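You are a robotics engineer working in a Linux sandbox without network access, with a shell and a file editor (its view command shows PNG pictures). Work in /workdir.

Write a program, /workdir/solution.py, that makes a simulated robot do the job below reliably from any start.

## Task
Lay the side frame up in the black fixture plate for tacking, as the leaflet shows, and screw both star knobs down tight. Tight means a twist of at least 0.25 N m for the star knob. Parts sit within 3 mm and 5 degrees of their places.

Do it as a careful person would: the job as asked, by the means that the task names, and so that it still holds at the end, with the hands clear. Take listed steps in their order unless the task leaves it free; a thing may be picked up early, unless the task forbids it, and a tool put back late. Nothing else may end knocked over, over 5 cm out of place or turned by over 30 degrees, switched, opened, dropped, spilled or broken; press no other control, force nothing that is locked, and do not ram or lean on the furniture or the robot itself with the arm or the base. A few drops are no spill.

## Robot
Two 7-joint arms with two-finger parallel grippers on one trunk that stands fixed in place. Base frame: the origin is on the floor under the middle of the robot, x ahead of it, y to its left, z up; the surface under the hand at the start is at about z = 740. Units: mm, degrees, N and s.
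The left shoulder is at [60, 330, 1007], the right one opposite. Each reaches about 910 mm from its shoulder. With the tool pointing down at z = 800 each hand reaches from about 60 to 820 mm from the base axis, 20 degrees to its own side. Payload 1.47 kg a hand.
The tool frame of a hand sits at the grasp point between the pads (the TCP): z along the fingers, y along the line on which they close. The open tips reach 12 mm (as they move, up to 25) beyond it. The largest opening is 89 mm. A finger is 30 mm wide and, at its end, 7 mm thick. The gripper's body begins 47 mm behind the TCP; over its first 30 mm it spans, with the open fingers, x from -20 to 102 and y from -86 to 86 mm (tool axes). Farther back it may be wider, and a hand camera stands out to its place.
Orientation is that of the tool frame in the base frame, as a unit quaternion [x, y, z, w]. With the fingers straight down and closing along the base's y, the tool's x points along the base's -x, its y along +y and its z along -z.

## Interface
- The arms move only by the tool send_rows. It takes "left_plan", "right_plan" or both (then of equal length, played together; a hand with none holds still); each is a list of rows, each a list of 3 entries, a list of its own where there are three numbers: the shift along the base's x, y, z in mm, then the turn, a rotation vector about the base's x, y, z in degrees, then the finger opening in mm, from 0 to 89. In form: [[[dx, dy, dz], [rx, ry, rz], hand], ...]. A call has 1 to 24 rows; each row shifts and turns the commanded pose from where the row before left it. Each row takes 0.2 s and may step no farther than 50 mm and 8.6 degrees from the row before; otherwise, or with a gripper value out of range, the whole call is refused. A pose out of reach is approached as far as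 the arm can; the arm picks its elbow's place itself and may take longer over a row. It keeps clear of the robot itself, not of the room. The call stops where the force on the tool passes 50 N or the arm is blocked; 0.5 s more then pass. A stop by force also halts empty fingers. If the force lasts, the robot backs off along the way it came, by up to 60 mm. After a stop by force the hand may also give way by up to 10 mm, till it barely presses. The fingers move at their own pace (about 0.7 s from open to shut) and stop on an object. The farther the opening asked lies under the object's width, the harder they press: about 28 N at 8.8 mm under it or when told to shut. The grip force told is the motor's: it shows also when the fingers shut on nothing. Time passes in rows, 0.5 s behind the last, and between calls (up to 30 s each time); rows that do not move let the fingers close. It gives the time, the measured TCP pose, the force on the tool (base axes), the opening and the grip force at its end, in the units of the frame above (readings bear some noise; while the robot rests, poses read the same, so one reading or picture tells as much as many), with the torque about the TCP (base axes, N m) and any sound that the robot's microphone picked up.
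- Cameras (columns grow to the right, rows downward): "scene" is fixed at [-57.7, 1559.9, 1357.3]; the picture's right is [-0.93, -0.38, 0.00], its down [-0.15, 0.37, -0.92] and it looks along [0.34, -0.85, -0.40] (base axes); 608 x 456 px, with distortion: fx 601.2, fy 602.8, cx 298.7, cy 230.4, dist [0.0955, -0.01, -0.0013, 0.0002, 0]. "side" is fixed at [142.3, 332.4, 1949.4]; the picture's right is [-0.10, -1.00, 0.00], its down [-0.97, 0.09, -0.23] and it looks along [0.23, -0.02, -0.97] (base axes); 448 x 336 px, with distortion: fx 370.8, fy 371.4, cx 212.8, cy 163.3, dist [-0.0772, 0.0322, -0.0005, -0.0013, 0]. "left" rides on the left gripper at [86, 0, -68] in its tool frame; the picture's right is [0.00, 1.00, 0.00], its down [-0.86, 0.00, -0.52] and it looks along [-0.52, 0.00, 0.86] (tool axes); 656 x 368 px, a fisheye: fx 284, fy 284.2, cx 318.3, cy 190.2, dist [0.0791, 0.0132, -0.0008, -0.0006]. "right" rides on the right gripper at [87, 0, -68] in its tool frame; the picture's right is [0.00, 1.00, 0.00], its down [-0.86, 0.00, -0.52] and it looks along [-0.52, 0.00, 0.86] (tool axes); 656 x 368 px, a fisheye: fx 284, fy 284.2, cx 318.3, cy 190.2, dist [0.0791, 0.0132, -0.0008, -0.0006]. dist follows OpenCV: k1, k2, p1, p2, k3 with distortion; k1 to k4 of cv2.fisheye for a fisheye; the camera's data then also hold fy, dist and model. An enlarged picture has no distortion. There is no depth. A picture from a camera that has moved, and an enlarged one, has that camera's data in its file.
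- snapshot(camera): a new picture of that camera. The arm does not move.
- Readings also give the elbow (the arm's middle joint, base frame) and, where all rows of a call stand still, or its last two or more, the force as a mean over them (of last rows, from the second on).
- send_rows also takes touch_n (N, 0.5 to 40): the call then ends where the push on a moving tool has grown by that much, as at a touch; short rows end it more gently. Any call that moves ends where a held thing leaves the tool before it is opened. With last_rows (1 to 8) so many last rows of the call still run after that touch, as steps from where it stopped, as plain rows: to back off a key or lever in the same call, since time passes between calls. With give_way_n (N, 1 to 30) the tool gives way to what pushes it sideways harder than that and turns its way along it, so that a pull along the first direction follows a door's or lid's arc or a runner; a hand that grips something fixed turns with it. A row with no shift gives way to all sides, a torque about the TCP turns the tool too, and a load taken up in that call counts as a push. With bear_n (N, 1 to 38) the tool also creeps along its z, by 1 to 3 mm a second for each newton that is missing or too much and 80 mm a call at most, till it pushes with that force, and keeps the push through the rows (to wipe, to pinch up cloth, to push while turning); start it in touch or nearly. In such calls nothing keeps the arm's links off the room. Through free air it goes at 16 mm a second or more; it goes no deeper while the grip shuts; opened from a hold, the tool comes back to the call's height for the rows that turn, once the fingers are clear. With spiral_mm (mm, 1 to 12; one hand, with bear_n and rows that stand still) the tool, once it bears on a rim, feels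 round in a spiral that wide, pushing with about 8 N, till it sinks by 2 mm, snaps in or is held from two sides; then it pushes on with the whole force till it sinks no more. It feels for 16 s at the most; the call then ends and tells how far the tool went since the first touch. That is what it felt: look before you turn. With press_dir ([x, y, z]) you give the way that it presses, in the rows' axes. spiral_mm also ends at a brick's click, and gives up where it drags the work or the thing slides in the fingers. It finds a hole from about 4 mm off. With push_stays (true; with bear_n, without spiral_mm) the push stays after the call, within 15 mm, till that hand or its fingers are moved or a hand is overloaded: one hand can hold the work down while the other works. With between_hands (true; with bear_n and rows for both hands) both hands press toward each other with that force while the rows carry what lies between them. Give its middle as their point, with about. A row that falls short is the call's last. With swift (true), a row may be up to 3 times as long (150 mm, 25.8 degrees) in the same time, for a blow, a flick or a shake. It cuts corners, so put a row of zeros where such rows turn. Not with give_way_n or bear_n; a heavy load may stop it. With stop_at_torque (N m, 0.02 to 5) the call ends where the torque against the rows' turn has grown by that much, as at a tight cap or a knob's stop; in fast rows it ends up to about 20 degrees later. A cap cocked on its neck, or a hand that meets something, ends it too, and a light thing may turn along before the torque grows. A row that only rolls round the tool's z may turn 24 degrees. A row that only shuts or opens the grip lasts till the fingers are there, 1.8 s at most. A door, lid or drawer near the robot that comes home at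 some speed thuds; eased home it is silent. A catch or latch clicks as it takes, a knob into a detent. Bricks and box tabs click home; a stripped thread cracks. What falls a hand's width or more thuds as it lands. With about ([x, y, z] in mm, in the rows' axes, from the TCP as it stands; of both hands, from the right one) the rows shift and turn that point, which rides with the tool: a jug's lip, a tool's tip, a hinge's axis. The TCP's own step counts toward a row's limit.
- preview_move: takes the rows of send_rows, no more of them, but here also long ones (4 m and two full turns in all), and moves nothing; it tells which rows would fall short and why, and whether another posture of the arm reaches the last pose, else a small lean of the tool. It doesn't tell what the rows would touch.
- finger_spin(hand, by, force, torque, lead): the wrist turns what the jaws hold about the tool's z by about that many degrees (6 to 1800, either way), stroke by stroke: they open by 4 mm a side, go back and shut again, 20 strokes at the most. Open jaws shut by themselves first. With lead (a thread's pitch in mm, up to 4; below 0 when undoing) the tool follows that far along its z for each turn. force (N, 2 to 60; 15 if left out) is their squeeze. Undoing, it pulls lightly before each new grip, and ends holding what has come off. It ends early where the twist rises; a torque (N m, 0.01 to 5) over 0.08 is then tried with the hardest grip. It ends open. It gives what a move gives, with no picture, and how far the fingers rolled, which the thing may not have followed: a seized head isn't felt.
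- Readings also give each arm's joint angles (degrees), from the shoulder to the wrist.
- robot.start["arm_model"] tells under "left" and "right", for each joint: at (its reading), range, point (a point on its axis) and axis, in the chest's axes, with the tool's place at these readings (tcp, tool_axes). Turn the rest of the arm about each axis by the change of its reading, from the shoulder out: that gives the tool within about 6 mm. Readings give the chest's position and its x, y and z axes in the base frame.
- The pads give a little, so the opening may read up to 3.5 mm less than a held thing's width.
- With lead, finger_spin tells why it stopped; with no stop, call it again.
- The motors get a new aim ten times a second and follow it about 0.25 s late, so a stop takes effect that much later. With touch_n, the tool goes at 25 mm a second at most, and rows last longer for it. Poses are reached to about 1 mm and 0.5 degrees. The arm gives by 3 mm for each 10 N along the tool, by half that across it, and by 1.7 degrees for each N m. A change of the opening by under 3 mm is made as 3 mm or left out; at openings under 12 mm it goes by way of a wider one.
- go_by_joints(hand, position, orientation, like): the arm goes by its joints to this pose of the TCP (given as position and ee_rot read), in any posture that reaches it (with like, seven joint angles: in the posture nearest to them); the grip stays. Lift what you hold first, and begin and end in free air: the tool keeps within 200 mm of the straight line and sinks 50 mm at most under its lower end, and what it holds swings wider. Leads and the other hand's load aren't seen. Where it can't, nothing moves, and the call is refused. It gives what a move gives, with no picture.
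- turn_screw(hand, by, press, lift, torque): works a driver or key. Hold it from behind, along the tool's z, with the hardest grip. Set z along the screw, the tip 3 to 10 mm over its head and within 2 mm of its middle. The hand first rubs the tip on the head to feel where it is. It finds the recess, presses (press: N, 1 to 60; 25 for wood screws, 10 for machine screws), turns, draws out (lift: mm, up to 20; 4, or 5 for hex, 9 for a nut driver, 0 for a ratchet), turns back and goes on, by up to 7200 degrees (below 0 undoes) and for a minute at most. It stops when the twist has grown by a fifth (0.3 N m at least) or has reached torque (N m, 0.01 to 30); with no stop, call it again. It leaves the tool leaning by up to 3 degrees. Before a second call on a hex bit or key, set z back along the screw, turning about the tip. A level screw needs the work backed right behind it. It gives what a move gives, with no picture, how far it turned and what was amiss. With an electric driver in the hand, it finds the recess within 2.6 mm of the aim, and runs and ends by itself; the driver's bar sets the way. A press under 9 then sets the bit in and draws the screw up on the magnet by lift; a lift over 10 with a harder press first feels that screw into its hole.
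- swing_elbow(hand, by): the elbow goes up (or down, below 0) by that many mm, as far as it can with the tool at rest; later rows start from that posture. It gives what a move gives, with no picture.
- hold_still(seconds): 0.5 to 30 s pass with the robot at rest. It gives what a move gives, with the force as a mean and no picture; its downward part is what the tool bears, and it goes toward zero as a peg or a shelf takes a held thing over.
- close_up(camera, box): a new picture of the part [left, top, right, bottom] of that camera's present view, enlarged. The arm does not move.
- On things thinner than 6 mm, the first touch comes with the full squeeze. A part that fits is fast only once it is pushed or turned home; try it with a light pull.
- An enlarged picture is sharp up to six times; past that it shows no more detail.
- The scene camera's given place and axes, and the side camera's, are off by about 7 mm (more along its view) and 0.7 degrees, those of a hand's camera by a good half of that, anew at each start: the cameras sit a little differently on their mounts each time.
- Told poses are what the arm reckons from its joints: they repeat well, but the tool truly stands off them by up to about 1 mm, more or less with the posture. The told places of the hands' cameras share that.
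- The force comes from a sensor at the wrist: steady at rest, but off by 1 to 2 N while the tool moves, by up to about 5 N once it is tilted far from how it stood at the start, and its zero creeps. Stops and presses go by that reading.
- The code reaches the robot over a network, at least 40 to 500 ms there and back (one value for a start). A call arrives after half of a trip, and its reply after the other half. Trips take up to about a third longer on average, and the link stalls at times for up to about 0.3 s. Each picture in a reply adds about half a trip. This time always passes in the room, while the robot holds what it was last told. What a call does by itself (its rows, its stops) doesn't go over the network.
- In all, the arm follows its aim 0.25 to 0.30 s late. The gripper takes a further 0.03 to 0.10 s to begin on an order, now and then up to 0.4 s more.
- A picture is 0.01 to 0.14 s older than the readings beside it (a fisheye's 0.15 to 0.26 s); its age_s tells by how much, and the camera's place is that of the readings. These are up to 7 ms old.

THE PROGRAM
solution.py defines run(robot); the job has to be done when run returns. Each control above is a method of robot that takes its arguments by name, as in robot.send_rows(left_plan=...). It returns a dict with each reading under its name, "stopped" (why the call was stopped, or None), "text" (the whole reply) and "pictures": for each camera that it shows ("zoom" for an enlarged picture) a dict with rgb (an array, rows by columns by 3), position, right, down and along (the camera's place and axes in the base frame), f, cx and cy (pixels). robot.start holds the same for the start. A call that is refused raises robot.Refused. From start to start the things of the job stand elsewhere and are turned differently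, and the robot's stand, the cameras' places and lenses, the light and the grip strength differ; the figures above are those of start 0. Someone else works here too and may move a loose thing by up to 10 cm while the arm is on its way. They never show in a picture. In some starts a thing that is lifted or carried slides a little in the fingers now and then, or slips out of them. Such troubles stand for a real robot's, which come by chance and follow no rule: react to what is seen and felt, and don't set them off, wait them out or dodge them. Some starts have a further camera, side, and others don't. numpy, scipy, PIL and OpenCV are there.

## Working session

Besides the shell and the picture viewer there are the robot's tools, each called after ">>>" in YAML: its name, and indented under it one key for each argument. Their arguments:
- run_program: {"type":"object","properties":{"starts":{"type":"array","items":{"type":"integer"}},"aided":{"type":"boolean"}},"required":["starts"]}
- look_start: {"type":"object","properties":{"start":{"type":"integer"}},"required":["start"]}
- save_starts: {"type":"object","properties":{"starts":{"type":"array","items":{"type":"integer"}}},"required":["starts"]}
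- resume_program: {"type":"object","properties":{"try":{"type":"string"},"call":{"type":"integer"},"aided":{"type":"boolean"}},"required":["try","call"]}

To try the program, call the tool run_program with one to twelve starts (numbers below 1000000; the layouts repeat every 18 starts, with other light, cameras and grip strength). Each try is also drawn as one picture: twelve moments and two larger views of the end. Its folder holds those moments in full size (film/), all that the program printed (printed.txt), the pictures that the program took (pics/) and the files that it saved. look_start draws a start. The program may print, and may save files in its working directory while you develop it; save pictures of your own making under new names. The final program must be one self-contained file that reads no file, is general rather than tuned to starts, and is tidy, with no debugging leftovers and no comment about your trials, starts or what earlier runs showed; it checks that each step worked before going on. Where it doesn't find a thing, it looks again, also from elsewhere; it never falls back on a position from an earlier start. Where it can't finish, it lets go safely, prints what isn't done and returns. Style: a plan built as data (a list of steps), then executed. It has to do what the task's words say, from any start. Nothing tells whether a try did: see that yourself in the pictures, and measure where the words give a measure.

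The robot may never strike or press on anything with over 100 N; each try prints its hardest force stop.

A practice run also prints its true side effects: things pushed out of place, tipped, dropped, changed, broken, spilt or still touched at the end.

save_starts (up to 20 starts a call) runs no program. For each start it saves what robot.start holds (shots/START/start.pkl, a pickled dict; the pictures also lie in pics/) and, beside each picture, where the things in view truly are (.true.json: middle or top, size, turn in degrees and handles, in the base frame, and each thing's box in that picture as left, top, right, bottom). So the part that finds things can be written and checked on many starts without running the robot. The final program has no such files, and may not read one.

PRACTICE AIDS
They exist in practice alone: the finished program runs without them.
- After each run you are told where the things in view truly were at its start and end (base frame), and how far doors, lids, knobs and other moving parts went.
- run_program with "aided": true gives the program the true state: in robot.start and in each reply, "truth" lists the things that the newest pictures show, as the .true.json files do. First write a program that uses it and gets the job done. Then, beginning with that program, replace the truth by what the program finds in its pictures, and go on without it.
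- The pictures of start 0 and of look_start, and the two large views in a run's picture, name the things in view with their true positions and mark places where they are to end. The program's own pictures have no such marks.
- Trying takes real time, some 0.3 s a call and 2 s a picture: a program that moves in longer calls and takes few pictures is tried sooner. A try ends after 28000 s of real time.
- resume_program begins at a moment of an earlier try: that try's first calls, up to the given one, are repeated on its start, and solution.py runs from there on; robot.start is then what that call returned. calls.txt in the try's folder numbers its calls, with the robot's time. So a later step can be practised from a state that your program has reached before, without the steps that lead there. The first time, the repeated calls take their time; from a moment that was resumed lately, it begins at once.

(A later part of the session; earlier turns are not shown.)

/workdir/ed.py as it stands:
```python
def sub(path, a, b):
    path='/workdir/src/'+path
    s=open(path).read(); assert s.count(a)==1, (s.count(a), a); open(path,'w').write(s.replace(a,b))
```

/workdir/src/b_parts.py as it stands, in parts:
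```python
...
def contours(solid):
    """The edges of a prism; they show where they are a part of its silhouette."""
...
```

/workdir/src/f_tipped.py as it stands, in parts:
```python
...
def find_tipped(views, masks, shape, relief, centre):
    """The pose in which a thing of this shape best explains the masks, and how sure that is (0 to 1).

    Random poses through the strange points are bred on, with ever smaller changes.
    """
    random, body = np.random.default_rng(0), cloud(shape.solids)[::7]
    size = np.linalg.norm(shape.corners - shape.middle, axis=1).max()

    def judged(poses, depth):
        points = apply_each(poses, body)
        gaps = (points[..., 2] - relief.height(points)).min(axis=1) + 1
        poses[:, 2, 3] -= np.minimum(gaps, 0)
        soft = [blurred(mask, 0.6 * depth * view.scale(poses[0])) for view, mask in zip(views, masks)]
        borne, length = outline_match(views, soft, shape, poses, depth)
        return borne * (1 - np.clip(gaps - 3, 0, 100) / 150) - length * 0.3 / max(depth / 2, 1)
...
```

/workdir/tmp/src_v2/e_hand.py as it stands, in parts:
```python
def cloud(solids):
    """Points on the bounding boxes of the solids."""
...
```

View /workdir/tmp/a.png

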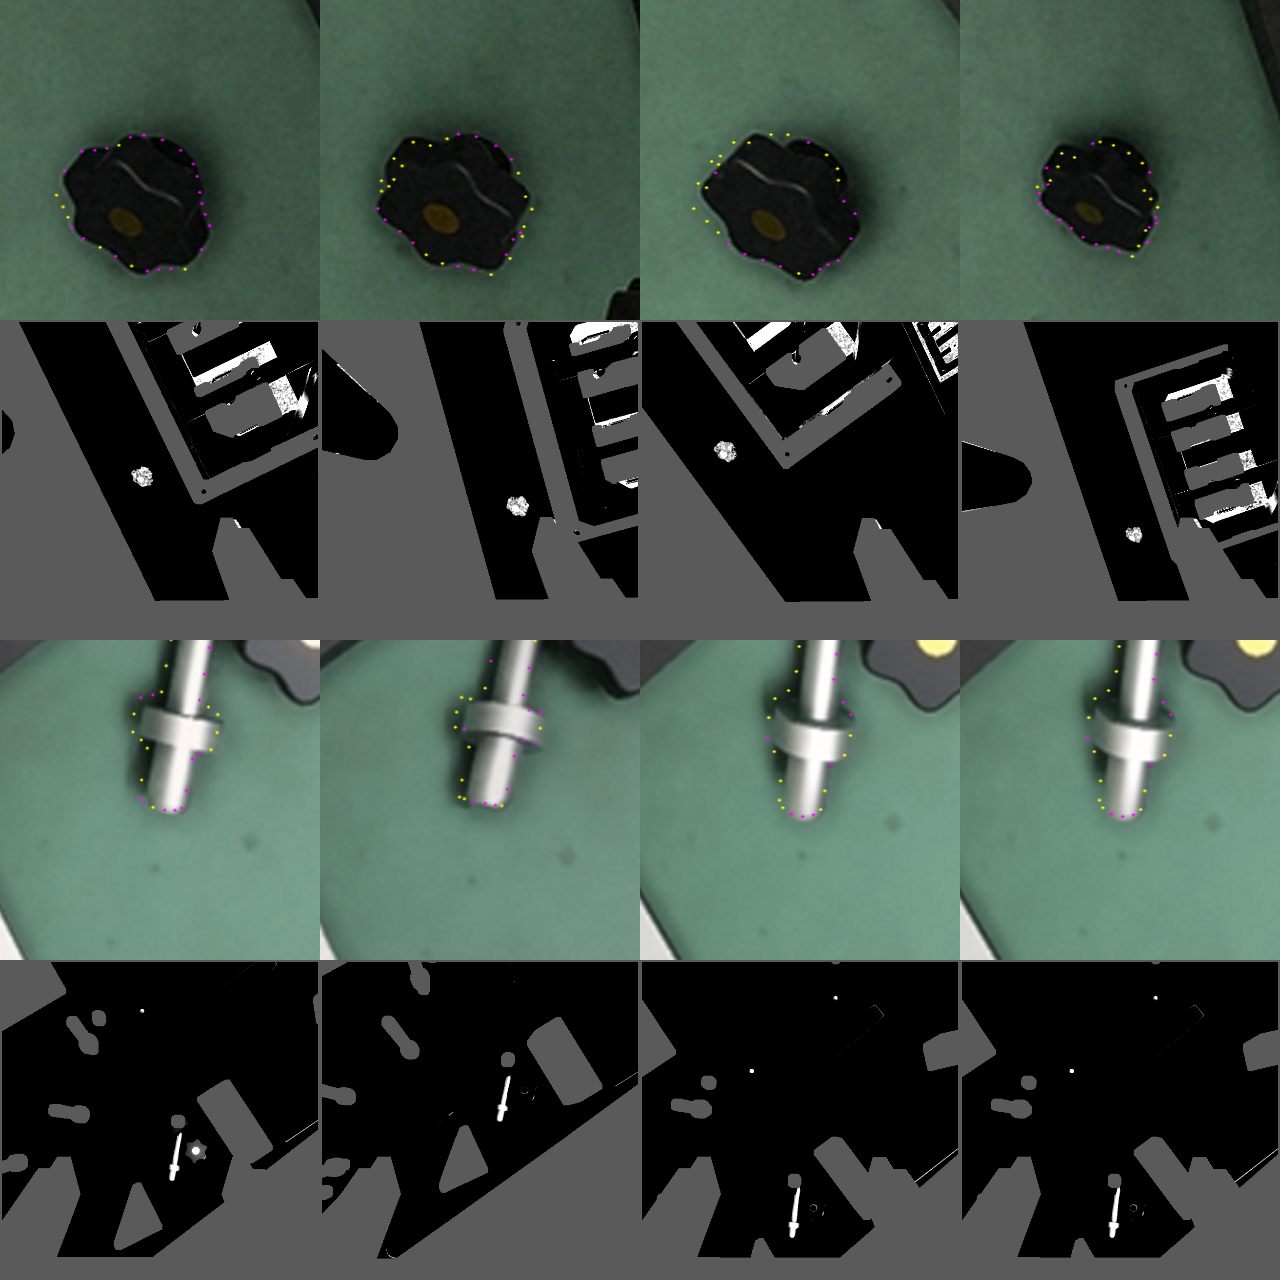

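```bash
cd /workdir && python3 - <<'E'
from ed import sub
sub('f_tipped.py','''    random, body = np.random.default_rng(0), cloud(shape.solids)[::7]
''','''    random = np.random.default_rng(0)
    body = random.choice(shape.contours[:, 0], 120)
''')
E
python3 t21.py
```

```text
2.564832925796509
[275.75 141.54 755.62] [-0.74 -0.44  0.51] [ 76.12 150.99] [0.79 0.6  0.72 0.68]
[275.57 141.6  755.89] [-0.74 -0.47  0.48] [ 75.67 150.98] [0.75 0.61 0.45 0.58]
[275.2  141.9  756.01] [-0.67 -0.55  0.49] [ 74.14 151.19] [0.82 0.65 0.48 0.48]
[275.18 140.94 757.63] [-0.77 -0.46  0.46] [ 69.42 147.02] [0.61 0.62 0.61 0.57]
[275.69 140.4  761.62] [-0.78 -0.47 -0.41] [ 66.53 155.17] [0.37 0.36 0.5  0.29]
[277.7 134.8 761.5] [-0.66  0.7  -0.27] [ 69.28 169.59] [0.42 0.48 0.21 0.39]
3.7748045921325684
[413.21   9.68 760.71] [ 0.66 -0.73  0.18] [ 96.82 193.44] [0.36 0.5  0.5  0.5 ]
[413.57   9.48 761.71] [ 0.67 -0.73  0.16] [ 99.09 193.97] [0.48 0.4  0.39 0.39]
[414.72   8.53 763.57] [ 0.66 -0.75  0.12] [ 95.28 194.61] [0.29 0.26 0.42 0.42]
[411.07  10.19 757.41] [ 0.68 -0.7   0.23] [ 95.87 184.65] [0.28 0.21 0.43 0.43]
[412.59  10.72 763.95] [ 0.67 -0.74  0.04] [ 95.29 195.79] [0.33 0.43 0.34 0.34]
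[411.02   9.38 754.28] [ 0.64 -0.74 -0.23] [103.02 209.44] [0.45 0.33 0.19 0.19]
```

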